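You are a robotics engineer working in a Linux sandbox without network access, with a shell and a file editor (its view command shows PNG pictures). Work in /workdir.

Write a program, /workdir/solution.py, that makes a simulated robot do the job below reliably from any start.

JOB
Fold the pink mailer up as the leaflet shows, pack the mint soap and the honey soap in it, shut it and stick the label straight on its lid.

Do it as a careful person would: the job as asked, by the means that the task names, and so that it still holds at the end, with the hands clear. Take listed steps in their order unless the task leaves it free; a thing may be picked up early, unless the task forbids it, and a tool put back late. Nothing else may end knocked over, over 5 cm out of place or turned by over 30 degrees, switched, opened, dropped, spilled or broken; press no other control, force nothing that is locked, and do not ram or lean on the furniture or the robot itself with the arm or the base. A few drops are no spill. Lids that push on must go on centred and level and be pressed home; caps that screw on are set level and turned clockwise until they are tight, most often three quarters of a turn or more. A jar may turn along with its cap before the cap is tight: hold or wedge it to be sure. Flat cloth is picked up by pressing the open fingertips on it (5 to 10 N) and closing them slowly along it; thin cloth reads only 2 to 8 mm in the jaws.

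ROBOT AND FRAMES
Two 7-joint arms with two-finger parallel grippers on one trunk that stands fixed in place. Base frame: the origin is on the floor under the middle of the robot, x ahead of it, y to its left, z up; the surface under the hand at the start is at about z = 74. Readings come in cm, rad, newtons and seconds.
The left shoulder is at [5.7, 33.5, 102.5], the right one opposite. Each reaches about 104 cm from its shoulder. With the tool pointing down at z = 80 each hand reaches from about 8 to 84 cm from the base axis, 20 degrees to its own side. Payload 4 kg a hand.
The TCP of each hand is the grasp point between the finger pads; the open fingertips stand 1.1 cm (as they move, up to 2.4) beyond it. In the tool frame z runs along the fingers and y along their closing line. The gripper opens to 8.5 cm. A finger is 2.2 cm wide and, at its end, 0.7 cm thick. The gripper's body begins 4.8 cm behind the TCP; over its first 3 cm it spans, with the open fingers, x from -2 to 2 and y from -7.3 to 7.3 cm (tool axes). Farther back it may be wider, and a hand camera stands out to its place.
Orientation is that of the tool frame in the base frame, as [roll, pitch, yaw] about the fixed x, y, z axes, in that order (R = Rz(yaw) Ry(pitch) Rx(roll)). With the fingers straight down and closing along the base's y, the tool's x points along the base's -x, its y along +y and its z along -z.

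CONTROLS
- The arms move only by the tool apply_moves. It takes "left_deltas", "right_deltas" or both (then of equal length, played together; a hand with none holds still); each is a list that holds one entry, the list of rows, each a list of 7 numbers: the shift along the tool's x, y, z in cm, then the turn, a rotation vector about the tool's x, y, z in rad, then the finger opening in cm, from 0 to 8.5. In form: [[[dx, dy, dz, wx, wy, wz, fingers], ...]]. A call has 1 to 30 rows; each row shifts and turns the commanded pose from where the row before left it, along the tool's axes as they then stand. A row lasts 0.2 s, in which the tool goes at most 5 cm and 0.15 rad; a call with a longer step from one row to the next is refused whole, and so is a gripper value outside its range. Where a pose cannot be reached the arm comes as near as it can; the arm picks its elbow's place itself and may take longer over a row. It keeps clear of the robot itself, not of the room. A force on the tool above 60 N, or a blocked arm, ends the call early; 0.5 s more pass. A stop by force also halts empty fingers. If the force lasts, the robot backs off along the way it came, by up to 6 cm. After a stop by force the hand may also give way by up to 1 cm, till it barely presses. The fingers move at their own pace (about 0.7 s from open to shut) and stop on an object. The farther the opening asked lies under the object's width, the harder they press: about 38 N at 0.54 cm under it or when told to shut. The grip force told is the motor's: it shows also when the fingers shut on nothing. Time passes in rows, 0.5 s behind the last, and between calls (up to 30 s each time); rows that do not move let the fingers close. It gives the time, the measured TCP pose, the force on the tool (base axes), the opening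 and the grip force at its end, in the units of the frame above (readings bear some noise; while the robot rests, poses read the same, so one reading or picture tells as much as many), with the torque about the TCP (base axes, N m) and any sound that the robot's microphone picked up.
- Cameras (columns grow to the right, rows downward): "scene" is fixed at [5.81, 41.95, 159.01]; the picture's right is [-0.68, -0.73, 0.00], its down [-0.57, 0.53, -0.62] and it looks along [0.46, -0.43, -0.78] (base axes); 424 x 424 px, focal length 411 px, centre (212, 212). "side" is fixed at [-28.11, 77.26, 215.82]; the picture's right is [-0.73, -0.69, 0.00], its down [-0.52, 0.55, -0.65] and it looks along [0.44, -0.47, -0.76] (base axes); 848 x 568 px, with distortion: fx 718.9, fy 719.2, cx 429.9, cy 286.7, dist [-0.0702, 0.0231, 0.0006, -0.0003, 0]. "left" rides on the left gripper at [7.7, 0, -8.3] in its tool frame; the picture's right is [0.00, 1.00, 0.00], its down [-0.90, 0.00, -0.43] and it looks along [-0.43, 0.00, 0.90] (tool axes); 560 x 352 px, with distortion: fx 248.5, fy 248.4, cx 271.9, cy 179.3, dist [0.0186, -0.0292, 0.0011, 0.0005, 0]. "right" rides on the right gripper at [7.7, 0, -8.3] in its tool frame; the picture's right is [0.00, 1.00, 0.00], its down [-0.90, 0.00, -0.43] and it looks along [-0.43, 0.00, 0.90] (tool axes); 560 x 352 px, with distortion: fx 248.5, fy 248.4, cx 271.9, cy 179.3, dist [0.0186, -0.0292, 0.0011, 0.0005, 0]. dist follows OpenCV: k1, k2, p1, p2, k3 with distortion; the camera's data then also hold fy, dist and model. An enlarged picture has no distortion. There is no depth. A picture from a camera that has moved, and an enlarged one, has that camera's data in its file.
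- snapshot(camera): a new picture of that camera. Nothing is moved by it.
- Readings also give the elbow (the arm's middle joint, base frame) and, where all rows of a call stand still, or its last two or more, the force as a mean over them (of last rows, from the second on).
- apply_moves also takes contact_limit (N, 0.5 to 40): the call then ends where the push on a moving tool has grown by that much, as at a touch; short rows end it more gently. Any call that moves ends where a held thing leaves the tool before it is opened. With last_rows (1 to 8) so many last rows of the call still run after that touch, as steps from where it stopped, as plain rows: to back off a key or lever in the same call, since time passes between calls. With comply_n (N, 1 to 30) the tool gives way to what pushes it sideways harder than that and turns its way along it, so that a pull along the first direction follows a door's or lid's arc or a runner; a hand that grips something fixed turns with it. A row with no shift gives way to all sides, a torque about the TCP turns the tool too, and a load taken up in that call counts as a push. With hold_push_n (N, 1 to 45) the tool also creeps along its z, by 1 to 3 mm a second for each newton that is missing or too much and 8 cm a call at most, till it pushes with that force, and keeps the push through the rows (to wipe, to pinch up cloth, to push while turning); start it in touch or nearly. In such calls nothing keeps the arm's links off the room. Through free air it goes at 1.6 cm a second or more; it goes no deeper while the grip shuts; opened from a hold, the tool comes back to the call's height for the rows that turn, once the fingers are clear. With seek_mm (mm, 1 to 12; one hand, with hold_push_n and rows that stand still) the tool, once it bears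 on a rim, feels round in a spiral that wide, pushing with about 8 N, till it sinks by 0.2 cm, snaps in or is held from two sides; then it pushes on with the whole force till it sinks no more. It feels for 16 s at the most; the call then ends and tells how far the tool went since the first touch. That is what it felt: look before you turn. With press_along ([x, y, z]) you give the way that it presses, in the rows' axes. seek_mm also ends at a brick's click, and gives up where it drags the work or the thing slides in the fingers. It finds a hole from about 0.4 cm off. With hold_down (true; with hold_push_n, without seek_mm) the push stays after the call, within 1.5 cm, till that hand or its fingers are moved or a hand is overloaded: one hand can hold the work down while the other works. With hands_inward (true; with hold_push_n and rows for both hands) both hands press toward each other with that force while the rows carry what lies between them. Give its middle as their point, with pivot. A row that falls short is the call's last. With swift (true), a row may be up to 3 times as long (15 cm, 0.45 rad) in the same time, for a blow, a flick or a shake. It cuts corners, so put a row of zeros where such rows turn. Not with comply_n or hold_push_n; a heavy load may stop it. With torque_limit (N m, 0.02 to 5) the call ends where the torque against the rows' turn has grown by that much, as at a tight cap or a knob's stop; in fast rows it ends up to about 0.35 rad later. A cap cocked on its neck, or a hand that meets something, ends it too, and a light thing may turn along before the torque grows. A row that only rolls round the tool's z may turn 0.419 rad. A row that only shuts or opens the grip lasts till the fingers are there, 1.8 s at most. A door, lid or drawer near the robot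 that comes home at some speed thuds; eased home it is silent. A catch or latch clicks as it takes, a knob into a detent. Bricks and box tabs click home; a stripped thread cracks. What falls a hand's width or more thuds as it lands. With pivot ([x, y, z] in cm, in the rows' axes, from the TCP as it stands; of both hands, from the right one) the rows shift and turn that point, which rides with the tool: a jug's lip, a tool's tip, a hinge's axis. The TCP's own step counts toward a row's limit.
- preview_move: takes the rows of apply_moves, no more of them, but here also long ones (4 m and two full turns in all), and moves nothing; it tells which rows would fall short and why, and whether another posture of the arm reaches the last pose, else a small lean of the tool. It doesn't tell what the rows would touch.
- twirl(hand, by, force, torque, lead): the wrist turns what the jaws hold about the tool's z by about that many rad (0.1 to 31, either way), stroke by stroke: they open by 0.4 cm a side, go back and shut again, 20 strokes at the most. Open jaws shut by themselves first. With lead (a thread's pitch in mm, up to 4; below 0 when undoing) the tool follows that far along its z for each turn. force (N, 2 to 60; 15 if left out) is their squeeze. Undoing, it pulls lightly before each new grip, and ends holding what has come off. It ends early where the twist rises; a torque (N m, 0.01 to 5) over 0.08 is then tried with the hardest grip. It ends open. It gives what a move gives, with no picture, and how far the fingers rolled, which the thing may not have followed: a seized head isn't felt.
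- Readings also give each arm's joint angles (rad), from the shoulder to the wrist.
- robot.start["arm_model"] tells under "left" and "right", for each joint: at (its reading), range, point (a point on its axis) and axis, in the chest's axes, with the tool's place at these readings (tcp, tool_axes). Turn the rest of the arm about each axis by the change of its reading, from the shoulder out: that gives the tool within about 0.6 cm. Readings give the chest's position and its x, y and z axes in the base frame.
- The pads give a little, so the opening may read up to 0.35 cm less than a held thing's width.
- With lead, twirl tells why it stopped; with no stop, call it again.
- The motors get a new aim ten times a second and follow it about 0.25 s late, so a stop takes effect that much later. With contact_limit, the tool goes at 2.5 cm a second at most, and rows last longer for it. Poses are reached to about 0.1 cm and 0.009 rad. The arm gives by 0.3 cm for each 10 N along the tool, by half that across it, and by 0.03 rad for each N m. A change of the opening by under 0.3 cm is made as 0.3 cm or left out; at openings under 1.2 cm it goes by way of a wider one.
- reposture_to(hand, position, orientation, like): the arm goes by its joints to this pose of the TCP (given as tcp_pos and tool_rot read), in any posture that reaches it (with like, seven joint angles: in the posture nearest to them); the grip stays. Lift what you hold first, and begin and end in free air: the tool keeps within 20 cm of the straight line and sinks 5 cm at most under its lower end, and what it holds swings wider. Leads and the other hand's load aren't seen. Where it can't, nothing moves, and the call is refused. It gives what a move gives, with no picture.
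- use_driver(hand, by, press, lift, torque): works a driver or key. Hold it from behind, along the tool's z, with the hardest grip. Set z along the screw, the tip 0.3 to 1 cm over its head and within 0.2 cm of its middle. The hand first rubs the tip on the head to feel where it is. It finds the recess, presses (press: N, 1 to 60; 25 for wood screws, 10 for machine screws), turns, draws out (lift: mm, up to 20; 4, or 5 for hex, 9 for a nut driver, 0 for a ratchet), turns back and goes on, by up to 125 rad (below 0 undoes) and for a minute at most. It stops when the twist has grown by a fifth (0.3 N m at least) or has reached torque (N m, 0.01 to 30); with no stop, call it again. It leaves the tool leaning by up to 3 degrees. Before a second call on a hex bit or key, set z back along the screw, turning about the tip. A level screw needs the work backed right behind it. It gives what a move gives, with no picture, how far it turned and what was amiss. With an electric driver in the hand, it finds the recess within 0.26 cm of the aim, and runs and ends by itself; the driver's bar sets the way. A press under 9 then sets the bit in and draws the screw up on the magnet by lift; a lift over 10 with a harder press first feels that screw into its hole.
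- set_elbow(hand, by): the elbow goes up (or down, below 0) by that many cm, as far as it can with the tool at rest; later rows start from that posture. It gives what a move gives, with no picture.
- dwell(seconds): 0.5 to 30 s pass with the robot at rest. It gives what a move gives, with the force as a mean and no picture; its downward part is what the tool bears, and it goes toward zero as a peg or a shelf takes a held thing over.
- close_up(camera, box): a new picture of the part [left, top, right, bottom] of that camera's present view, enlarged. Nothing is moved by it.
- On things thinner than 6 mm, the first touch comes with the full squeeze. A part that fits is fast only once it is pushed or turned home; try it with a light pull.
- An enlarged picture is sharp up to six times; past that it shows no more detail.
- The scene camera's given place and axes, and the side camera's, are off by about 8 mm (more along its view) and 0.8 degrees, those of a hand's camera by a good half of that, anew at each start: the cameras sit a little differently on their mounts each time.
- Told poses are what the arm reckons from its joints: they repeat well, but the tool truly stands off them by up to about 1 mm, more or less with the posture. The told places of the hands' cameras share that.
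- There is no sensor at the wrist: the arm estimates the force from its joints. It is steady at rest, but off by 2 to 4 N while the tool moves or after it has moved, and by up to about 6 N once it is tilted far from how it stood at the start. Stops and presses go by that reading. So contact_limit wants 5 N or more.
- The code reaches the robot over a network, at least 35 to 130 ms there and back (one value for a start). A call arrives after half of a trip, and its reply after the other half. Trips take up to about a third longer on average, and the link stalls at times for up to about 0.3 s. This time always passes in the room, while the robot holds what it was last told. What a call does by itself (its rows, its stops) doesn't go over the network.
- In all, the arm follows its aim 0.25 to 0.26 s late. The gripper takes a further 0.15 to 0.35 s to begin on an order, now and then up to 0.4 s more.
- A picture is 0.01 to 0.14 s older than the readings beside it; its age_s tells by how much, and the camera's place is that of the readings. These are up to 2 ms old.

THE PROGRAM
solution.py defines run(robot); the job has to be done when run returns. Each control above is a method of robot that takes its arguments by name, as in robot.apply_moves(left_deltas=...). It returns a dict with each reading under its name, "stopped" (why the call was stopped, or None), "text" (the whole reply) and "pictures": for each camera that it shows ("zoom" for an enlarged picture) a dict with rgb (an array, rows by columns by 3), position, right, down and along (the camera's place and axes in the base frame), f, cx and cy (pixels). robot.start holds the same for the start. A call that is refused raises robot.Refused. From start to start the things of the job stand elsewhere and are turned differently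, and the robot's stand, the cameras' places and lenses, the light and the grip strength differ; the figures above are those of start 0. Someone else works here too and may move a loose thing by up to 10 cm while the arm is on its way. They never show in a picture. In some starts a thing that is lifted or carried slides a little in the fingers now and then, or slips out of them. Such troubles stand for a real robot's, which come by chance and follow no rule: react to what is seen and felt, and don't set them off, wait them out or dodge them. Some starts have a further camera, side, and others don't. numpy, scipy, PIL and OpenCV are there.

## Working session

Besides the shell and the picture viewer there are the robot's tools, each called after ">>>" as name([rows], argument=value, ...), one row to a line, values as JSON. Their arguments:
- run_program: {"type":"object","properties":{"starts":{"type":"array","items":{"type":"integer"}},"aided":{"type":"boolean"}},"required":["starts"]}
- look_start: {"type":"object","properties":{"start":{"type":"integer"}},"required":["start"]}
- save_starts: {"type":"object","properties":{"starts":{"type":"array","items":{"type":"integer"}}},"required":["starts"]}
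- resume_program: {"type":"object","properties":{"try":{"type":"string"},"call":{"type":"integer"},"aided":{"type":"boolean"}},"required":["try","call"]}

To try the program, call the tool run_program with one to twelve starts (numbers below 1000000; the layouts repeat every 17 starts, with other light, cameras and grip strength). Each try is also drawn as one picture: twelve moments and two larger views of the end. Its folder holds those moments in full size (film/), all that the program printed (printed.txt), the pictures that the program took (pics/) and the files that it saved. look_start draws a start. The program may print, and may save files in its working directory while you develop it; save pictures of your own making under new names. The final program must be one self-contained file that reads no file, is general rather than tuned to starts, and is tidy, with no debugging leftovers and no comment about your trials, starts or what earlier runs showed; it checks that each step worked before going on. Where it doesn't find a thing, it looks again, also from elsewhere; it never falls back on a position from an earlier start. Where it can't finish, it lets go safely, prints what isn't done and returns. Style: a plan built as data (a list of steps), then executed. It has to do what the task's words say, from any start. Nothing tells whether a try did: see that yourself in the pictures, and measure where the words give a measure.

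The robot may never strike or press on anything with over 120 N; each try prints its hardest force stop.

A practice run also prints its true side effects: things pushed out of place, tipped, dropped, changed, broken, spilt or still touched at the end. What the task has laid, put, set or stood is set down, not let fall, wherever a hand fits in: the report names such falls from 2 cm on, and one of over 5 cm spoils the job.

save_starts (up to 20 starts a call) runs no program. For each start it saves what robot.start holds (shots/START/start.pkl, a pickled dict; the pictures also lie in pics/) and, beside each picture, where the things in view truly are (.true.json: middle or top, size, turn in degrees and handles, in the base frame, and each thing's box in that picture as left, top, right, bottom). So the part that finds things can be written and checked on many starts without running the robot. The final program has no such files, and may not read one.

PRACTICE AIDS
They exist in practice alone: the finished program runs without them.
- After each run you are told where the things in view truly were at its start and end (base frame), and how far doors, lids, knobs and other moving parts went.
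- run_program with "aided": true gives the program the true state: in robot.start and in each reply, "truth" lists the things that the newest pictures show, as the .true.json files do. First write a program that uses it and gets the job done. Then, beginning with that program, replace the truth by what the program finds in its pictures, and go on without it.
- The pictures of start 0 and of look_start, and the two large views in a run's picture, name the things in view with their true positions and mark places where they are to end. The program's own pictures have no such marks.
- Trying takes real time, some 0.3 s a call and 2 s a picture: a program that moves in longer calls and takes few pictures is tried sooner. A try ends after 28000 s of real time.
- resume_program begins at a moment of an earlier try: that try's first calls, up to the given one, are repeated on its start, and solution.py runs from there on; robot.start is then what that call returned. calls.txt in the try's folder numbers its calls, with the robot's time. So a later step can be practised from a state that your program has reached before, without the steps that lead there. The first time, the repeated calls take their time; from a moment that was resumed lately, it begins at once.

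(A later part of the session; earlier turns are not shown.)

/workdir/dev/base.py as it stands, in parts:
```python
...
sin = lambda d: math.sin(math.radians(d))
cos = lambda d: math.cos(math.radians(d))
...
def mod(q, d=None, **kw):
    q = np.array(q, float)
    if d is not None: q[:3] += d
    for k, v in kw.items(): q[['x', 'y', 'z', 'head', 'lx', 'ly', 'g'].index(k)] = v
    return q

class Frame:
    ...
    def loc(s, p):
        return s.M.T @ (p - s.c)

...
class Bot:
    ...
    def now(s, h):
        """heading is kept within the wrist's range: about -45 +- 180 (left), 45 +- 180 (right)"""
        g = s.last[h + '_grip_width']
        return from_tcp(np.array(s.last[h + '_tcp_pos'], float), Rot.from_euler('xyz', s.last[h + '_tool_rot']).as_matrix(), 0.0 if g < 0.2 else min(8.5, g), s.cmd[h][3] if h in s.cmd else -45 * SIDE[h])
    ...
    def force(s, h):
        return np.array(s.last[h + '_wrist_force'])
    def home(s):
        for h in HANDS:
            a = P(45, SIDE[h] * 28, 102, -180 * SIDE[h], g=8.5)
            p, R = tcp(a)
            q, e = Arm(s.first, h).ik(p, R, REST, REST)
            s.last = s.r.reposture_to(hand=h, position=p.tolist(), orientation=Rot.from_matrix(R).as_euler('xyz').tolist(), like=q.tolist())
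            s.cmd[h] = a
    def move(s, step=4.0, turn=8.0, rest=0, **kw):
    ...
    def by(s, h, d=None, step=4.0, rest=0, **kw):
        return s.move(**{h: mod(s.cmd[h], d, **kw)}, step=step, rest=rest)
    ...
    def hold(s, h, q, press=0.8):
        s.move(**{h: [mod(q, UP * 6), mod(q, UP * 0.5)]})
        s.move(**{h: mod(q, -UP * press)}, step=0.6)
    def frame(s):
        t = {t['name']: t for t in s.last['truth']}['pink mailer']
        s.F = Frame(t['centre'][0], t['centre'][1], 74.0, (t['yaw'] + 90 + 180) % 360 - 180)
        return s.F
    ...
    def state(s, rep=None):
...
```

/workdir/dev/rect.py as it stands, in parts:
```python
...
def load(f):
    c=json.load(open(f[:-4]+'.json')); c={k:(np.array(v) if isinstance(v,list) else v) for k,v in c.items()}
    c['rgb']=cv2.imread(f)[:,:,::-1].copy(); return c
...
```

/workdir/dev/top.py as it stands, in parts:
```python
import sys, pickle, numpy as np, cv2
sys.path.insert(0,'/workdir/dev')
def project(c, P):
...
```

>>> run_program(starts=[6], aided=true)

```text
start 6: the program ran to its end; ended at 55 s after 37 calls; force stops 0; side effects: so mailer is still touched; picture: runs/015_start6/film.png
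truly, at the start (base frame, cm): pink mailer middle [41.4, -3.6, 74.1], turned -86.0 degrees; mint soap middle [46.0, 29.6, 75.0], turned 86.0 degrees; pink mailer inside top [41.8, -3.6, 74.2], turned -86.0 degrees; honey soap middle [32.3, 27.3, 75.0], turned -114.0 degrees; label middle [57.8, -23.7, 81.5], turned -65.0 degrees; pink mailer right back ear middle [49.6, -14.0, 74.1], turned to 0.0 degrees (shut 90.0, open 0.0); pink mailer right lid wing middle [57.4, -12.9, 74.1], turned to 0.0 degrees (shut 90.0, open 0.0); label stand middle [60.9, -22.2, 77.7], turned -65.0 degrees; pink mailer right outer wall middle [42.1, -15.5, 74.1], turned to -0.0 degrees (shut 90.0, open 0.0); pink mailer back wall middle [49.1, -3.1, 74.1], turned to -0.0 degrees (shut 90.0, open 0.0); pink mailer right wall top middle [42.3, -18.5, 74.1], turned to -0.0 degrees (shut 90.0, open 0.0); pink mailer lid middle [56.6, -2.6, 74.1], turned to -0.0 degrees (shut 90.0, open 0.0); pink mailer right inner wall middle [42.5, -21.4, 74.1], turned to -0.0 degrees (shut 90.0, open 0.0); pink mailer tuck flap middle [63.9, -2.1, 74.1], turned to -0.0 degrees (shut 90.0, open 0.0); pink mailer right front ear middle [34.6, -15.0, 74.1], turned to -0.0 degrees (shut 90.0, open 0.0); pink mailer front wall middle [33.7, -4.1, 74.1], turned to 0.0 degrees (shut 90.0, open 0.0)
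truly, at the end (base frame, cm): pink mailer middle [41.6, -3.7, 74.1], turned -86.0 degrees; mint soap middle [46.0, 29.6, 75.0], turned 86.0 degrees; pink mailer inside top [42.0, -3.7, 74.2], turned -86.0 degrees; honey soap middle [32.3, 27.3, 75.0], turned -114.0 degrees; label middle [57.8, -23.7, 81.5], turned -65.0 degrees; pink mailer back wall middle [49.3, -3.2, 74.1], turned to 0.0 degrees (shut 90.0, open 0.0); pink mailer front wall middle [34.0, -4.3, 74.1], turned to 0.9 degrees (shut 90.0, open 0.0); pink mailer right front ear middle [34.9, -15.2, 74.1], turned to 0.0 degrees (shut 90.0, open 0.0); pink mailer lid middle [56.9, -2.6, 74.1], turned to -0.0 degrees (shut 90.0, open 0.0); pink mailer right back ear middle [49.9, -14.1, 74.1], turned to 0.1 degrees (shut 90.0, open 0.0); pink mailer left back ear middle [48.4, 7.7, 74.1], turned to 0.0 degrees (shut 90.0, open 0.0); pink mailer right outer wall middle [42.5, -15.6, 74.1], turned to 0.1 degrees (shut 90.0, open 0.0); pink mailer left outer wall middle [40.8, 8.1, 74.1], turned to 0.0 degrees (shut 90.0, open 0.0); pink mailer left front ear middle [33.4, 6.7, 74.1], turned to 0.0 degrees (shut 90.0, open 0.0); pink mailer right lid wing middle [57.7, -12.9, 74.1], turned to 0.0 degrees (shut 90.0, open 0.0); pink mailer left lid wing middle [56.2, 7.7, 74.1], turned to 0.0 degrees (shut 90.0, open 0.0)
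truly, parts that move: pink mailer right back ear turns from 90 (shut) to 0 (open) degrees: 0 at the start, 0 to 0.1 on the way, 0.1 at the end; pink mailer right lid wing turns from 90 (shut) to 0 (open) degrees: 0 at the start, 0 to 0 on the way, 0 at the end; pink mailer right outer wall turns from 90 (shut) to 0 (open) degrees: -0 at the start, -0 to 0.1 on the way, 0.1 at the end; pink mailer back wall turns from 90 (shut) to 0 (open) degrees: -0 at the start, -0 to -0 on the way, 0 at the end; pink mailer right wall top turns from 90 (shut) to 0 (open) degrees: -0 at the start, -0 to -0 on the way, -0 at the end; pink mailer lid turns from 90 (shut) to 0 (open) degrees: -0 at the start, -0 to -0 on the way, -0 at the end; pink mailer right inner wall turns from 90 (shut) to 0 (open) degrees: -0 at the start, -0 to -0 on the way, -0 at the end; pink mailer tuck flap turns from 90 (shut) to 0 (open) degrees: -0 at the start, -0 to -0 on the way, -0 at the end
 0.1] 0/0
t16.9 r [-11.4   -2.65  -0.01] e [-0.33 -0.03  0.14] F [-7.  -1.5  6.2] g 0.0 oF [-0.  3. 21.] | box [ 0.2 -0.1  0.1] 0/0
t17.9 r [-11.34  -2.71   0.2 ] e [-0.27 -0.1  -0.07] F [-4.3 -1.3  0. ] g 0.0 oF [ 1.  3. 20.] | fw 2 box [ 0.2 -0.1  0.1] 0/0
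t18.9 r [-10.92  -2.58   0.91] e [0.06 0.03 0.01] F [-1.9 -1.6  1.6] g 0.0 oF [ 1.  3. 21.] | fw 1 box [ 0.2 -0.1  0.1] 0/0
t20.8 r [-10.82  -2.58   1.75] e [-0.08  0.02 -0.02] F [ 0.3 -2.   2.1] g 0.0 oF [ 1.  3. 20.] | fw 1 box [ 0.2 -0.1  0.1] 0/0
t21.9 r [-10.32  -2.58   2.56] e [ 0.05  0.02 -0.02] F [-0.4 -0.8 -0.3] g 0.0 oF [ 1.  3. 21.] | fw 1 box [ 0.2 -0.1  0.1] 0/0
t23.3 r [-9.56 -2.58  3.67] e [-0.01  0.02  0.02] F [-1.2 -0.6 -0.7] g 0.0 oF [ 1.  3. 21.] | fw 1 box [ 0.2 -0.1  0.1] 0/0
t24.6 r [-8.42 -2.61  4.5 ] e [ 0.06 -0.01  0.04] F [-1.5 -2.   0.5] g 0.0 oF [ 1.  3. 21.] | fw 1 box [ 0.2 -0.1  0.1] 0/0
t26.0 r [-9.37 -2.63  6.09] e [ 0.03 -0.03  0.02] F [-0.6 -3.4 -0.5] g 0.0 oF [ 2.  3. 20.] | fw 1 box [ 0.2 -0.1  0.1] 0/0
t28.6 r [-12.52  -2.61   2.33] e [-0.03 -0.   -0.07] F [-0.7 -3.7  2.5] g 0.0 oF [ 1.  3. 21.] | fw 1 box [ 0.2 -0.1  0.1] 0/0
t30.4 r [-9.91 -2.62  3.01] e [-0.06 -0.02  0.01] F [-0.2 -0.5  1.8] g 0.0 oF [ 1.  3. 21.] | fw 1 box [ 0.2 -0.1  0.1] 0/0
t32.4 r [-5.91 -2.63  4.11] e [-0.06 -0.02 -0.05] F [-1.7 -1.7  2. ] g 0.0 oF [ 1.  3. 20.] | fw 1 box [ 0.2 -0.1  0.1] 0/0
t33.5 r [-9.24 -2.71  4.09] e [-0.04 -0.1  -0.05] F [ 1.3 -2.1  3.7] g 0.0 oF [ 1.  3. 20.] | fw 1 box [ 0.2 -0.1  0.1] 0/0
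t36.4 r [-3.74 -2.62  3.51] e [-0.03 -0.01 -0.07] F [-1.4 -3.   1.3] g 0.0 oF [ 1.  3. 20.] | fw 1 box [ 0.2 -0.1  0.1] 0/0
t37.9 r [-9.84 -2.64  3.47] e [-0.   -0.03 -0.03] F [ 0.6 -3.5  0.6] g 0.0 oF [ 2.  3. 20.] | fw 1 box [ 0.2 -0.1  0.1] 0/0
t41.4 r [-2.23 -2.63  2.08] e [-0.08 -0.02 -0.01] F [-0.6 -1.6  2.8] g 0.0 oF [ 1.  3. 20.] | fw 1 box [ 0.2 -0.1  0.1] 0/0
t43.3 r [-9.26 -2.61  4.11] e [-0.07 -0.01 -0.03] F [ 0.2 -2.8  3.1] g 0.0 oF [ 1.  3. 20.] | fw 1 box [ 0.2 -0.1  0.1] 0/0
t47.0 r [-1.8  -2.59  1.03] e [-0.09  0.01 -0.03] F [-1.8 -0.9  2.9] g 0.0 oF [ 1.  3. 20.] | fw 1 box [ 0.2 -0.1  0.1] 0/0
t49.0 r [-9.62 -2.59  3.84] e [-0.1   0.01  0.01] F [-0.4 -2.3  2.2] g 0.0 oF [ 2.  3. 20.] | fw 1 box [ 0.2 -0.1  0.1] 0/0
t52.9 r [-1.73 -2.61  0.48] e [-0.13 -0.01  0.16] F [-3.1 -2.2  6.6] g 0.0 oF [ 2.  3. 20.] | fw 1 box [ 0.2 -0.1  0.1] 0/0
t54.9 r [-8.98 -2.63  4.4 ] e [-0.15 -0.03 -0.02] F [-0.4 -1.   1.3] g 0.0 oF [ 2.  3. 20.] | fw 1 box [ 0.2 -0.1  0.1] 0/0
```

```bash
cd /workdir && cat >> dev/base.py <<'E'
    def ang(s, name):
        for t in s.last.get('truth', []):
            if t['name'] == 'pink mailer ' + name: return t['now']
E
cat > solution.py <<'E'
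import sys; sys.path.insert(0,'/workdir/dev')
from base import *
def run(robot):
    b = Bot(robot)
    F = b.frame()
    b.home()
    b.move(left=F(3.5, 0, 15, -180, 25, 0, 8.5), right=F(-11.9, -12, 15, 180))
    b.hold('left', F(3.5, 0, 0.16 + 1.0 * sin(25), -180, 25, 0, 8.5), 1.6)
    robot.snapshot(camera='left'); robot.snapshot(camera='scene')
    Y = -2.6
    def lead(x, z, l=0):
        return F(x - 1.1 * cos(l), Y, z - 1.1 * sin(l), 180, -l, 0, 0)
    def rep(t=''):
        p = F.loc(b.now('right')[:3]); print(t, 't%.1f x%.2f z%.2f' % (b.last['time'], p[0] + 1.1, p[2]), (F.M.T @ b.force('right')).round(0), b.ang('front wall'), b.state()[-24:])
    b.move(right=lead(-11.0, 15))
    b.move(right=lead(-11.0, 0.6))
    for k in range(5):
        b.move(right=lead(-11.0, -0.15), step=0.3)
        b.move(right=lead(-10.15, -0.15), step=0.3); rep('in')
        if k == 0:
            for z in (0.05, 0.15, 0.15, 0.15, 0.25, 0.25, 0.25, 0.35, 0.45, 0.55, 0.7):
                b.move(right=lead(-10.15, z)); rep()
        else:
            b.move(right=lead(-10.2, 0.8)); rep()
            b.move(right=lead(-10.35, 1.6)); rep()
        b.by('right', F.M @ [-1.0, 0, 0]); rep('off')
E
```

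```text
(no output)
```

>>> run_program(starts=[6], aided=true)

```text
start 6: the program ran to its end; ended at 45 s after 43 calls; force stops 0; side effects: so mailer is still touched; picture: runs/016_start6/film.png
truly, at the start (base frame, cm): pink mailer middle [41.4, -3.6, 74.1], turned -86.0 degrees; mint soap middle [46.0, 29.6, 75.0], turned 86.0 degrees; pink mailer inside top [41.8, -3.6, 74.2], turned -86.0 degrees; honey soap middle [32.3, 27.3, 75.0], turned -114.0 degrees; label middle [57.8, -23.7, 81.5], turned -65.0 degrees; pink mailer right back ear middle [49.6, -14.0, 74.1], turned to 0.0 degrees (shut 90.0, open 0.0); pink mailer right lid wing middle [57.4, -12.9, 74.1], turned to 0.0 degrees (shut 90.0, open 0.0); label stand middle [60.9, -22.2, 77.7], turned -65.0 degrees; pink mailer right outer wall middle [42.1, -15.5, 74.1], turned to -0.0 degrees (shut 90.0, open 0.0); pink mailer back wall middle [49.1, -3.1, 74.1], turned to -0.0 degrees (shut 90.0, open 0.0); pink mailer right wall top middle [42.3, -18.5, 74.1], turned to -0.0 degrees (shut 90.0, open 0.0); pink mailer lid middle [56.6, -2.6, 74.1], turned to -0.0 degrees (shut 90.0, open 0.0); pink mailer right inner wall middle [42.5, -21.4, 74.1], turned to -0.0 degrees (shut 90.0, open 0.0); pink mailer tuck flap middle [63.9, -2.1, 74.1], turned to -0.0 degrees (shut 90.0, open 0.0); pink mailer right front ear middle [34.6, -15.0, 74.1], turned to -0.0 degrees (shut 90.0, open 0.0); pink mailer front wall middle [33.7, -4.1, 74.1], turned to 0.0 degrees (shut 90.0, open 0.0)
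truly, at the end (base frame, cm): pink mailer middle [41.6, -3.7, 74.1], turned -86.0 degrees; mint soap middle [46.0, 29.6, 75.0], turned 86.0 degrees; pink mailer inside top [42.0, -3.7, 74.2], turned -86.0 degrees; honey soap middle [32.3, 27.3, 75.0], turned -114.0 degrees; label middle [57.8, -23.7, 81.5], turned -65.0 degrees; pink mailer back wall middle [49.2, -3.2, 74.1], turned to 0.0 degrees (shut 90.0, open 0.0); pink mailer front wall middle [33.9, -4.3, 74.2], turned to 1.3 degrees (shut 90.0, open 0.0); pink mailer right front ear middle [34.8, -15.2, 74.2], turned to -0.0 degrees (shut 90.0, open 0.0); pink mailer lid middle [56.8, -2.6, 74.1], turned to -0.0 degrees (shut 90.0, open 0.0); pink mailer right back ear middle [49.8, -14.1, 74.1], turned to 0.0 degrees (shut 90.0, open 0.0); pink mailer left back ear middle [48.3, 7.8, 74.1], turned to 0.0 degrees (shut 90.0, open 0.0); pink mailer right outer wall middle [42.4, -15.6, 74.1], turned to 0.0 degrees (shut 90.0, open 0.0); pink mailer left outer wall middle [40.7, 8.2, 74.1], turned to 0.0 degrees (shut 90.0, open 0.0); pink mailer left front ear middle [33.3, 6.7, 74.2], turned to -0.0 degrees (shut 90.0, open 0.0); pink mailer right lid wing middle [57.6, -12.9, 74.1], turned to 0.0 degrees (shut 90.0, open 0.0); pink mailer left lid wing middle [56.2, 7.7, 74.1], turned to 0.0 degrees (shut 90.0, open 0.0)
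truly, parts that move: pink mailer right back ear turns from 90 (shut) to 0 (open) degrees: 0 at the start, 0 to 0 on the way, 0 at the end; pink mailer right lid wing turns from 90 (shut) to 0 (open) degrees: 0 at the start, 0 to 0 on the way, 0 at the end; pink mailer right outer wall turns from 90 (shut) to 0 (open) degrees: -0 at the start, -0 to -0 on the way, 0 at the end; pink mailer back wall turns from 90 (shut) to 0 (open) degrees: -0 at the start, -0 to -0 on the way, 0 at the end; pink mailer right wall top turns from 90 (shut) to 0 (open) degrees: -0 at the start, -0 to -0 on the way, -0 at the end; pink mailer lid turns from 90 (shut) to 0 (open) degrees: -0 at the start, -0 to -0 on the way, -0 at the end; pink mailer right inner wall turns from 90 (shut) to 0 (open) degrees: -0 at the start, -0 to -0 on the way, -0 at the end; pink mailer tuck flap turns from 90 (shut) to 0 (open) degrees: -0 at the start, -0 to -0 on the way, -0 at the end
in t14.9 x-10.46 z-0.01 [-6. -2.  6.] 0.0 | box [0.  0.  0.1] 0/0
 t15.6 x-10.36 z0.01 [-4. -2.  1.] -0.0 box [ 0.1 -0.1  0.1] 0/0
 t16.4 x-10.35 z0.16 [-4. -2.  1.] 1.3 box [ 0.1 -0.1  0.1] 0/0
 t17.2 x-10.35 z0.15 [-4. -2.  1.] 1.2 box [ 0.1 -0.1  0.1] 0/0
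 t17.9 x-10.35 z0.15 [-4. -2.  1.] 1.2 box [ 0.1 -0.1  0.1] 0/0
 t18.7 x-10.35 z0.18 [-3. -2.  0.] 1.4 box [ 0.1 -0.1  0.1] 0/0
 t19.4 x-10.34 z0.21 [-3. -2.  0.] 1.7 box [ 0.1 -0.1  0.1] 0/0
 t20.2 x-10.34 z0.21 [-4. -2.  0.] 1.8 box [ 0.1 -0.1  0.1] 0/0
 t20.9 x-10.34 z0.35 [-3. -2.  1.] 1.9 box [ 0.1 -0.1  0.1] 0/0
 t22.4 x-10.15 z0.48 [-0.  0.  1.] 1.2 box [ 0.1 -0.1  0.1] 0/0
 t23.2 x-10.16 z0.61 [-2.  1. -0.] 1.2 box [ 0.1 -0.1  0.1] 0/0
 t24.0 x-10.19 z0.72 [-2. -0.  1.] 1.2 box [ 0.1 -0.1  0.1] 0/0
off t24.7 x-11.19 z0.73 [-1. -2.  1.] 1.2 box [ 0.1 -0.1  0.1] 0/0
in t27.1 x-10.33 z-0.01 [-5. -2.  4.] 1.1 box [ 0.1 -0.1  0.1] 0/0
 t27.8 x-10.22 z0.81 [-3. -0.  1.] 1.2 box [ 0.1 -0.1  0.1] 0/0
 t28.6 x-10.44 z1.63 [-1. -4.  1.] 1.2 box [ 0.1 -0.1  0.1] 0/0
off t29.3 x-11.42 z1.62 [-1. -3.  1.] 1.2 box [ 0.1 -0.1  0.1] 0/0
in t32.2 x-10.33 z-0.02 [-5. -2.  4.] 1.1 box [ 0.1 -0.1  0.1] 0/0
 t33.0 x-10.18 z0.79 [-1. -0.  2.] 1.0 box [ 0.1 -0.1  0.1] 0/0
 t33.8 x-10.37 z1.62 [-1. -3.  2.] 1.0 box [ 0.1 -0.1  0.1] 0/0
off t34.5 x-11.42 z1.62 [-0. -3.  2.] 1.0 box [ 0.1 -0.1  0.1] 0/0
in t37.4 x-10.33 z-0.01 [-4. -3.  4.] 1.0 box [ 0.1 -0.1  0.1] 0/0
 t38.2 x-10.18 z0.84 [-1. -3. -0.] 1.3 box [ 0.1 -0.1  0.1] 0/0
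 t38.9 x-10.44 z1.66 [-1. -2.  2.] 1.3 box [ 0.1 -0.1  0.1] 0/0
off t39.7 x-11.36 z1.63 [-1. -3.  1.] 1.3 box [ 0.1 -0.1  0.1] 0/0
in t42.6 x-10.33 z-0.02 [-3. -0.  5.] 1.2 box [ 0.1 -0.1  0.1] 0/0
 t43.4 x-10.21 z0.87 [-2. -2.  1.] 1.3 box [ 0.2 -0.1  0.1] 0/0
 t44.1 x-10.44 z1.63 [-1. -2. -0.] 1.3 box [ 0.2 -0.1  0.1] 0/0
off t44.9 x-11.38 z1.69 [-1. -3.  0.] 1.3 box [ 0.2 -0.1  0.1] 0/0
```

```bash
cd /workdir && cat > solution.py <<'E'
import sys; sys.path.insert(0,'/workdir/dev')
from base import *
def run(robot):
    b = Bot(robot)
    F = b.frame()
    b.home()
    b.move(left=F(3.5, 0, 15, -180, 25, 0, 8.5), right=F(-11.9, -12, 15, 180))
    b.hold('left', F(3.5, 0, 0.16 + 1.0 * sin(25), -180, 25, 0, 8.5), 2.0)
    robot.snapshot(camera='left'); robot.snapshot(camera='scene')
    Y = -2.3
    def lead(x, z, l=0):
        return F(x - 1.1 * cos(l), Y, z - 1.1 * sin(l), 180, -l, 0, 0)
    def rep(t=''):
        p = F.loc(b.now('right')[:3]); print(t, 't%.1f x%.2f z%.2f' % (b.last['time'], p[0] + 1.1, p[2]), (F.M.T @ b.force('right')).round(1), (F.M.T @ b.force('left')).round(0), b.ang('front wall'), b.state()[-24:])
    b.move(right=lead(-11.0, 15))
    b.move(right=lead(-11.0, 0.6))
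    for c in (0.6, 0.9, 1.2):
        b.move(right=lead(-11.0, -0.15), step=0.3)
        b.move(right=lead(-10.46 + c, -0.15), step=0.3); rep('in')
        for z in (0.1, 0.2, 0.3, 0.4, 0.6, 1.0, 1.6):
            b.move(right=lead(-4.91 - math.sqrt(5.55 ** 2 - z * z) + c, z)); rep()
            if z > 0.5 and b.ang('front wall') < 4: break
        b.move(right=lead(-11, z)); rep('off')
        if b.ang('front wall') > 4: break
E
```

```text
(no output)
```

>>> run_program(starts=[6], aided=true)

```text
start 6: the program ran to its end; ended at 42 s after 39 calls; force stops 0; side effects: so mailer is still touched; picture: runs/017_start6/film.png
truly, at the start (base frame, cm): pink mailer middle [41.4, -3.6, 74.1], turned -86.0 degrees; mint soap middle [46.0, 29.6, 75.0], turned 86.0 degrees; pink mailer inside top [41.8, -3.6, 74.2], turned -86.0 degrees; honey soap middle [32.3, 27.3, 75.0], turned -114.0 degrees; label middle [57.8, -23.7, 81.5], turned -65.0 degrees; pink mailer right back ear middle [49.6, -14.0, 74.1], turned to 0.0 degrees (shut 90.0, open 0.0); pink mailer right lid wing middle [57.4, -12.9, 74.1], turned to 0.0 degrees (shut 90.0, open 0.0); label stand middle [60.9, -22.2, 77.7], turned -65.0 degrees; pink mailer right outer wall middle [42.1, -15.5, 74.1], turned to -0.0 degrees (shut 90.0, open 0.0); pink mailer back wall middle [49.1, -3.1, 74.1], turned to -0.0 degrees (shut 90.0, open 0.0); pink mailer right wall top middle [42.3, -18.5, 74.1], turned to -0.0 degrees (shut 90.0, open 0.0); pink mailer lid middle [56.6, -2.6, 74.1], turned to -0.0 degrees (shut 90.0, open 0.0); pink mailer right inner wall middle [42.5, -21.4, 74.1], turned to -0.0 degrees (shut 90.0, open 0.0); pink mailer tuck flap middle [63.9, -2.1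, 74.1], turned to -0.0 degrees (shut 90.0, open 0.0); pink mailer right front ear middle [34.6, -15.0, 74.1], turned to -0.0 degrees (shut 90.0, open 0.0); pink mailer front wall middle [33.7, -4.1, 74.1], turned to 0.0 degrees (shut 90.0, open 0.0)
truly, at the end (base frame, cm): pink mailer middle [42.0, -3.9, 74.1], turned -85.0 degrees; mint soap middle [46.0, 29.6, 75.0], turned 86.0 degrees; pink mailer inside top [42.4, -3.8, 74.2], turned -85.0 degrees; honey soap middle [32.3, 27.3, 75.0], turned -114.0 degrees; label middle [57.8, -23.7, 81.5], turned -65.0 degrees; pink mailer back wall middle [49.7, -3.1, 74.1], turned to 0.0 degrees (shut 90.0, open 0.0); pink mailer front wall middle [34.4, -4.5, 74.1], turned to 0.1 degrees (shut 90.0, open 0.0); pink mailer right front ear middle [35.5, -15.5, 74.1], turned to 0.0 degrees (shut 90.0, open 0.0); pink mailer lid middle [57.2, -2.5, 74.1], turned to -0.0 degrees (shut 90.0, open 0.0); pink mailer right back ear middle [50.5, -14.1, 74.1], turned to 0.4 degrees (shut 90.0, open 0.0); pink mailer left back ear middle [48.5, 7.8, 74.1], turned to 0.7 degrees (shut 90.0, open 0.0); pink mailer right outer wall middle [43.1, -15.7, 74.1], turned to 0.1 degrees (shut 90.0, open 0.0); pink mailer left outer wall middle [40.9, 8.0, 74.1], turned to 0.0 degrees (shut 90.0, open 0.0); pink mailer left front ear middle [33.5, 6.4, 74.1], turned to 0.0 degrees (shut 90.0, open 0.0); pink mailer right wall top middle [43.4, -18.7, 74.1], turned to -0.0 degrees (shut 90.0, open 0.0); pink mailer right lid wing middle [58.3, -12.7, 74.1], turned to 0.0 degrees (shut 90.0, open 0.0)
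truly, parts that move: pink mailer right back ear turns from 90 (shut) to 0 (open) degrees: 0 at the start, 0 to 0.4 on the way, 0.4 at the end; pink mailer right lid wing turns from 90 (shut) to 0 (open) degrees: 0 at the start, 0 to 0 on the way, 0 at the end; pink mailer right outer wall turns from 90 (shut) to 0 (open) degrees: -0 at the start, -0 to 0.2 on the way, 0.1 at the end; pink mailer back wall turns from 90 (shut) to 0 (open) degrees: -0 at the start, -0 to 2.3 on the way, 0 at the end; pink mailer right wall top turns from 90 (shut) to 0 (open) degrees: -0 at the start, -0 to -0 on the way, -0 at the end; pink mailer lid turns from 90 (shut) to 0 (open) degrees: -0 at the start, -0.1 to -0 on the way, -0 at the end; pink mailer right inner wall turns from 90 (shut) to 0 (open) degrees: -0 at the start, -0 to -0 on the way, -0 at the end; pink mailer tuck flap turns from 90 (shut) to 0 (open) degrees: -0 at the start, -0 to -0 on the way, -0 at the end
in t16.0 x-10.23 z-0.00 [-10.3   0.3   6.6] [-2.  6. 34.] 0.0 box [ 0.2 -0.1  0.1] 0/0
 t16.8 x-10.21 z0.02 [-9.1  1.4  1.6] [-2.  5. 33.] 0.2 box [ 0.2 -0.1  0.1] 0/0
 t17.7 x-10.25 z0.11 [-7.9  2.2  0.1] [-2.  5. 33.] 1.1 box [ 0.2 -0.1  0.1] 0/0
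 t18.5 x-10.24 z0.20 [-7.4  1.7  0.7] [-2.  5. 33.] 2.0 box [ 0.2 -0.1  0.1] 0/0
 t19.2 x-10.22 z0.29 [-8.2  1.3  0.2] [-2.  5. 33.] 2.8 box [ 0.2 -0.1  0.1] 0/0
 t20.0 x-10.18 z0.47 [-6.6  0.7  0.7] [-2.  5. 33.] 4.6 box [ 0.3 -0.1  0.1] 0/0
 t20.7 x-10.15 z0.88 [-7.8 -1.4  1. ] [-2.  5. 33.] 6.6 box [ 0.3 -0.1  0.2] 0/1
 t21.5 x-10.07 z1.47 [-9.9 -2.8  0.4] [-2.  5. 33.] 8.7 box [ 0.3 -0.1  0.3] 0/2
off t23.0 x-11.08 z1.60 [-1.2 -1.4 -0.3] [-1.  5. 33.] -0.0 box [ 0.3 -0.1  0.1] 0/0
in t26.3 x-10.18 z0.01 [-9.9 -2.9  6.9] [-1.  5. 33.] 0.0 box [ 0.3 -0.1  0.1] 0/0
 t27.1 x-10.16 z0.02 [-9.1 -2.7  2.1] [-1.  5. 33.] 0.0 box [ 0.3 -0.2  0.1] 0/0
 t27.8 x-10.15 z0.09 [-9.3 -1.6  1.2] [-1.  5. 33.] 0.7 box [ 0.3 -0.2  0.1] 0/0
 t28.6 x-10.14 z0.15 [-9.4 -2.2  1.6] [-1.  5. 33.] 1.4 box [ 0.3 -0.2  0.1] 1/0
 t29.3 x-10.11 z0.24 [-9.2 -3.   1.4] [-1.  5. 33.] 2.5 box [ 0.3 -0.2  0.1] 1/0
 t30.1 x-10.11 z0.42 [-7.7 -1.7  0.9] [-1.  5. 33.] 4.2 box [ 0.3 -0.2  0.1] 1/0
 t30.8 x-10.04 z0.81 [-9.7 -0.2  1.3] [-0.  5. 33.] 8.0 box [ 0.4 -0.2  0.1] 1/0
 t31.6 x-9.94 z1.46 [-10.5  -1.7   1.4] [-0.  5. 33.] 11.0 box [ 0.4 -0.2  0.2] 1/1
off t32.4 x-11.00 z1.62 [-0.9 -2.6  1.2] [-0.  4. 32.] 0.0 box [ 0.4 -0.2  0.1] 1/0
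in t35.9 x-10.07 z0.01 [-13.6  -0.8   8.7] [-0.  4. 32.] -0.0 box [ 0.4 -0.2  0.1] 1/0
 t36.7 x-9.81 z0.01 [-11.2  -2.2   2. ] [ 1.  3. 30.] -0.0 box [ 0.6 -0.2  0.1] 1/0
 t37.5 x-9.84 z0.07 [-9.7 -1.9  1.2] [ 1.  4. 30.] 0.7 box [ 0.6 -0.2  0.1] 1/0
 t38.3 x-9.83 z0.14 [-10.   -2.    1.4] [ 1.  4. 30.] 1.3 box [ 0.6 -0.2  0.1] 1/0
 t39.0 x-9.84 z0.26 [-9.6 -0.9  1.1] [ 1.  4. 30.] 2.5 box [ 0.6 -0.2  0.1] 1/0
 t39.8 x-9.83 z0.41 [-11.3  -2.    0.9] [ 1.  4. 30.] 4.0 box [ 0.6 -0.2  0.1] 1/0
 t40.6 x-9.78 z0.78 [-10.4  -2.3  -1.8] [ 1.  4. 30.] 7.9 box [ 0.6 -0.2  0.1] 1/0
 t41.3 x-9.68 z1.44 [-9.5 -1.7  1.1] [ 1.  4. 30.] 11.9 box [ 0.6 -0.2  0.2] 1/1
off t42.1 x-11.01 z1.66 [-0.7 -1.9  1.6] [ 1.  4. 30.] 0.1 box [ 0.6 -0.3  0.1] 1/0
```

```bash
cd /workdir
cat > solution.py <<'E'
import sys; sys.path.insert(0,'/workdir/dev')
from base import *
def run(robot):
    b = Bot(robot)
    F = b.frame()
    b.home()
    b.move(left=F(2, 0, 15, -180, 35, 0, 8.5), right=F(-11.9, -12, 15, 180))
    b.hold('left', F(2, 0, 0.16 + 1.0 * sin(35), -180, 35, 0, 8.5), 2.0)
    robot.snapshot(camera='left'); robot.snapshot(camera='scene')
    Y = -2.3
    def lead(x, z, l=0):
        return F(x - 1.1 * cos(l), Y, z - 1.1 * sin(l), 180, -l, 0, 0)
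    def rep(t=''):
        p = F.loc(b.now('right')[:3]); print(t, 't%.1f x%.2f z%.2f' % (b.last['time'], p[0] + 1.1, p[2]), (F.M.T @ b.force('right')).round(1), (F.M.T @ b.force('left')).round(0), b.ang('front wall'), b.state()[-24:])
    def at(a, r, l=0, off=0):
        return lead(-4.7 - r * cos(a) - off * sin(a), r * sin(a) - off * cos(a), l)
    b.move(right=lead(-11.0, 15))
    b.move(right=lead(-11.0, 0.6))
    b.move(right=lead(-11.0, -0.15), step=0.3)
    b.move(right=lead(-10.46 + 0.7, -0.15), step=0.3); rep('in')
    for a, c in ((5, .5), (15, .5), (30, .4), (45, .2), (60, 0)):
        b.move(right=at(a, 5.55 - c), step=0.4); rep(a)
    b.move(right=at(60, 5.0, 25), step=0.5); rep('lean')
    b.move(right=at(70, 4.3, 25), step=0.5); rep('70')
    for a in (90, 120, 150, 165, 175):
        b.move(right=[at(x, 4.3, 25 if x < 140 else 15, 0.1) for x in list(range(70, a, 10)) + [a]], step=1.0); rep(a)
        b.move(right=[at(x, 4.5, 25 if x < 140 else 15, 0.1) for x in list(range(a, 30, -20)) + [30]], step=2.0); rep('rest')
        if a > 160: robot.snapshot(camera='side')
E
```

```text
(no output)
```

>>> run_program(starts=[6], aided=true)

```text
start 6: the program ran to its end; ended at 54 s after 30 calls; force stops 0; side effects: so mailer is still touched; picture: runs/018_start6/film.png
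truly, at the start (base frame, cm): pink mailer middle [41.4, -3.6, 74.1], turned -86.0 degrees; mint soap middle [46.0, 29.6, 75.0], turned 86.0 degrees; pink mailer inside top [41.8, -3.6, 74.2], turned -86.0 degrees; honey soap middle [32.3, 27.3, 75.0], turned -114.0 degrees; label middle [57.8, -23.7, 81.5], turned -65.0 degrees; pink mailer right back ear middle [49.6, -14.0, 74.1], turned to 0.0 degrees (shut 90.0, open 0.0); pink mailer right lid wing middle [57.4, -12.9, 74.1], turned to 0.0 degrees (shut 90.0, open 0.0); label stand middle [60.9, -22.2, 77.7], turned -65.0 degrees; pink mailer right outer wall middle [42.1, -15.5, 74.1], turned to -0.0 degrees (shut 90.0, open 0.0); pink mailer back wall middle [49.1, -3.1, 74.1], turned to -0.0 degrees (shut 90.0, open 0.0); pink mailer right wall top middle [42.3, -18.5, 74.1], turned to -0.0 degrees (shut 90.0, open 0.0); pink mailer lid middle [56.6, -2.6, 74.1], turned to -0.0 degrees (shut 90.0, open 0.0); pink mailer right inner wall middle [42.5, -21.4, 74.1], turned to -0.0 degrees (shut 90.0, open 0.0); pink mailer tuck flap middle [63.9, -2.1, 74.1], turned to -0.0 degrees (shut 90.0, open 0.0); pink mailer right front ear middle [34.6, -15.0, 74.1], turned to -0.0 degrees (shut 90.0, open 0.0); pink mailer front wall middle [33.7, -4.1, 74.1], turned to 0.0 degrees (shut 90.0, open 0.0)
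truly, at the end (base frame, cm): pink mailer middle [41.6, -3.7, 74.1], turned -86.0 degrees; mint soap middle [46.0, 29.6, 75.0], turned 86.0 degrees; pink mailer inside top [42.0, -3.7, 74.2], turned -86.0 degrees; honey soap middle [32.3, 27.3, 75.0], turned -114.0 degrees; label middle [57.8, -23.7, 81.5], turned -65.0 degrees; pink mailer back wall middle [49.3, -3.2, 74.1], turned to 0.0 degrees (shut 90.0, open 0.0); pink mailer front wall middle [34.0, -4.3, 74.1], turned to 0.8 degrees (shut 90.0, open 0.0); pink mailer right front ear middle [34.9, -15.2, 74.1], turned to 0.1 degrees (shut 90.0, open 0.0); pink mailer right back ear middle [50.0, -14.1, 74.1], turned to 0.1 degrees (shut 90.0, open 0.0); pink mailer right outer wall middle [42.5, -15.6, 74.1], turned to 0.1 degrees (shut 90.0, open 0.0); pink mailer left back ear middle [48.4, 7.7, 74.1], turned to 0.2 degrees (shut 90.0, open 0.0); pink mailer left outer wall middle [40.8, 8.1, 74.1], turned to 0.5 degrees (shut 90.0, open 0.0); pink mailer lid middle [56.9, -2.6, 74.1], turned to -0.1 degrees (shut 90.0, open 0.0); pink mailer left front ear middle [33.3, 6.6, 74.1], turned to 0.0 degrees (shut 90.0, open 0.0); pink mailer right wall top middle [42.7, -18.6, 74.1], turned to -0.0 degrees (shut 90.0, open 0.0); pink mailer left wall top middle [40.6, 11.1, 74.2], turned to -0.0 degrees (shut 90.0, open 0.0)
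truly, parts that move: pink mailer right back ear turns from 90 (shut) to 0 (open) degrees: 0 at the start, 0 to 0.1 on the way, 0.1 at the end; pink mailer right lid wing turns from 90 (shut) to 0 (open) degrees: 0 at the start, 0 to 0 on the way, 0 at the end; pink mailer right outer wall turns from 90 (shut) to 0 (open) degrees: -0 at the start, -0 to 0.1 on the way, 0.1 at the end; pink mailer back wall turns from 90 (shut) to 0 (open) degrees: -0 at the start, -0 to -0 on the way, 0 at the end; pink mailer right wall top turns from 90 (shut) to 0 (open) degrees: -0 at the start, -0 to -0 on the way, -0 at the end; pink mailer lid turns from 90 (shut) to 0 (open) degrees: -0 at the start, -0.1 to -0 on the way, -0.1 at the end; pink mailer right inner wall turns from 90 (shut) to 0 (open) degrees: -0 at the start, -0 to -0 on the way, -0 at the end; pink mailer tuck flap turns from 90 (shut) to 0 (open) degrees: -0 at the start, -0 to -0 on the way, -0 at the end
in t16.3 x-10.42 z-0.01 [-14.2  -0.9   7.9] [-4.  7. 36.] 0.0 | box [0.  0.  0.1] 0/0
5 t17.2 x-10.24 z0.33 [-7.5 -1.5  0.4] [ 0.  6. 34.] 2.8 box [ 0.2 -0.1  0.1] 0/0
15 t19.1 x-9.64 z1.33 [ 1.  -1.9 -0.1] [-0.  6. 34.] 0.8 box [ 0.2 -0.1  0.1] 0/0
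30 t20.5 x-9.24 z2.56 [-1.5 -2.7  0.6] [ 0.  6. 34.] 0.8 box [ 0.2 -0.1  0.1] 0/0
45 t21.9 x-8.48 z3.80 [-2.  -0.3  0.4] [ 0.  6. 34.] 0.8 box [ 0.2 -0.1  0.1] 0/0
60 t23.2 x-7.55 z4.85 [-3.1 -0.2 -0.2] [ 0.  6. 34.] 0.8 box [ 0.2 -0.1  0.1] 0/0
lean t25.3 x-7.15 z3.91 [-2.4 -2.5 -0.1] [ 0.  5. 34.] 0.8 box [ 0.2 -0.1  0.1] 0/0
70 t26.5 x-6.12 z3.64 [-1.1 -1.7  1.4] [ 0.  6. 34.] 0.8 box [ 0.2 -0.1  0.1] 0/0
90 t27.6 x-4.77 z3.89 [-2.  -3.1  2.5] [-0.  6. 34.] 0.8 box [ 0.2 -0.1  0.1] 0/0
rest t29.0 x-8.61 z1.74 [ 0.2 -2.6  1.7] [ 0.  6. 34.] 0.8 box [ 0.2 -0.1  0.1] 0/0
120 t31.4 x-2.59 z3.34 [-2.6 -2.4  2.9] [ 0.  6. 34.] 0.8 box [ 0.2 -0.1  0.1] 0/0
rest t33.3 x-8.66 z1.75 [ 0.4 -1.5  1.8] [ 0.  6. 34.] 0.8 box [ 0.2 -0.1  0.1] 0/0
150 t37.0 x-1.08 z2.00 [-1.4 -0.5  1.1] [ 0.  6. 34.] 0.8 box [ 0.2 -0.1  0.1] 0/0
rest t39.6 x-8.59 z1.73 [-1.9 -1.4  2.4] [ 0.  5. 34.] 0.8 box [ 0.2 -0.1  0.1] 0/0
165 t43.7 x-0.65 z0.97 [-0.2 -1.4  2.1] [ 0.  5. 34.] 0.8 box [ 0.2 -0.1  0.1] 0/0
rest t46.8 x-8.66 z1.75 [-0.8 -1.5  3.4] [ 0.  5. 34.] 0.8 box [ 0.2 -0.1  0.1] 0/0
175 t51.0 x-0.51 z0.46 [-3.3 -0.2  5.9] [ 1.  5. 33.] 0.8 box [ 0.2 -0.1  0.1] 0/0
rest t53.8 x-8.65 z1.81 [-0.2 -3.2  2.9] [ 0.  4. 34.] 0.8 box [ 0.2 -0.1  0.1] 0/0
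```

```bash
cd /workdir
cat > solution.py <<'E'
import sys; sys.path.insert(0,'/workdir/dev')
from base import *
def run(robot):
    b = Bot(robot)
    F = b.frame()
    b.home()
    b.move(left=F(2, 0, 15, -180, 35, 0, 8.5), right=F(-11.9, -12, 15, 180))
    b.hold('left', F(2, 0, 0.16 + 1.0 * sin(35), -180, 35, 0, 8.5), 2.2)
    robot.snapshot(camera='left'); robot.snapshot(camera='scene')
    Y = -2.3
    def lead(x, z, l=0):
        return F(x - 1.1 * cos(l), Y, z - 1.1 * sin(l), 180, -l, 0, 0)
    def rep(t=''):
        p = F.loc(b.now('right')[:3]); print(t, 'x%.2f z%.2f' % (p[0] + 1.1, p[2]), (F.M.T @ b.force('right')).round(0), (F.M.T @ b.force('left')).round(0), b.ang('front wall'), b.state()[-20:])
    def at(a, r, l=0, off=0):
        return lead(-4.91 - r * cos(a) - off * sin(a), r * sin(a) - off * cos(a), l)
    b.move(right=lead(-11.0, 15))
    b.move(right=lead(-11.0, 0.6))
    b.move(right=lead(-11.0, -0.2), step=0.3)
    b.move(right=lead(-10.46 + 0.2, -0.2), step=0.3)
    b.move(right=lead(-10.46 + 1.1, -0.2), left=mod(b.cmd['left'], F.M @ [-0.7, 0, 0]), step=0.3); rep('in')
    for a, c in ((3, 1.05), (8, 1.0), (15, .9), (30, .6), (45, .3), (60, 0)):
        b.move(right=at(a, 5.55 - c), step=0.2 if a < 20 else 0.4); rep(a)
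        if a == 15 and b.ang('front wall') < 5: return
    b.by('left', F.M @ [0.7, 0, 0.6])
    b.move(right=at(60, 5.0, 25), step=0.5); rep('lean')
    b.move(right=at(70, 4.3, 25), step=0.5); rep('70')
    for a in (90, 120, 150, 165, 175):
        b.move(right=[at(x, 4.3, 25 if x < 140 else 15, 0.1) for x in list(range(70, a, 10)) + [a]], step=1.0); rep(a)
        b.move(right=[at(x, 4.5, 25 if x < 140 else 15, 0.1) for x in list(range(a, 30, -20)) + [30]], step=2.0); rep('rest')
        if a > 160: robot.snapshot(camera='side')
E
```

```text
(no output)
```

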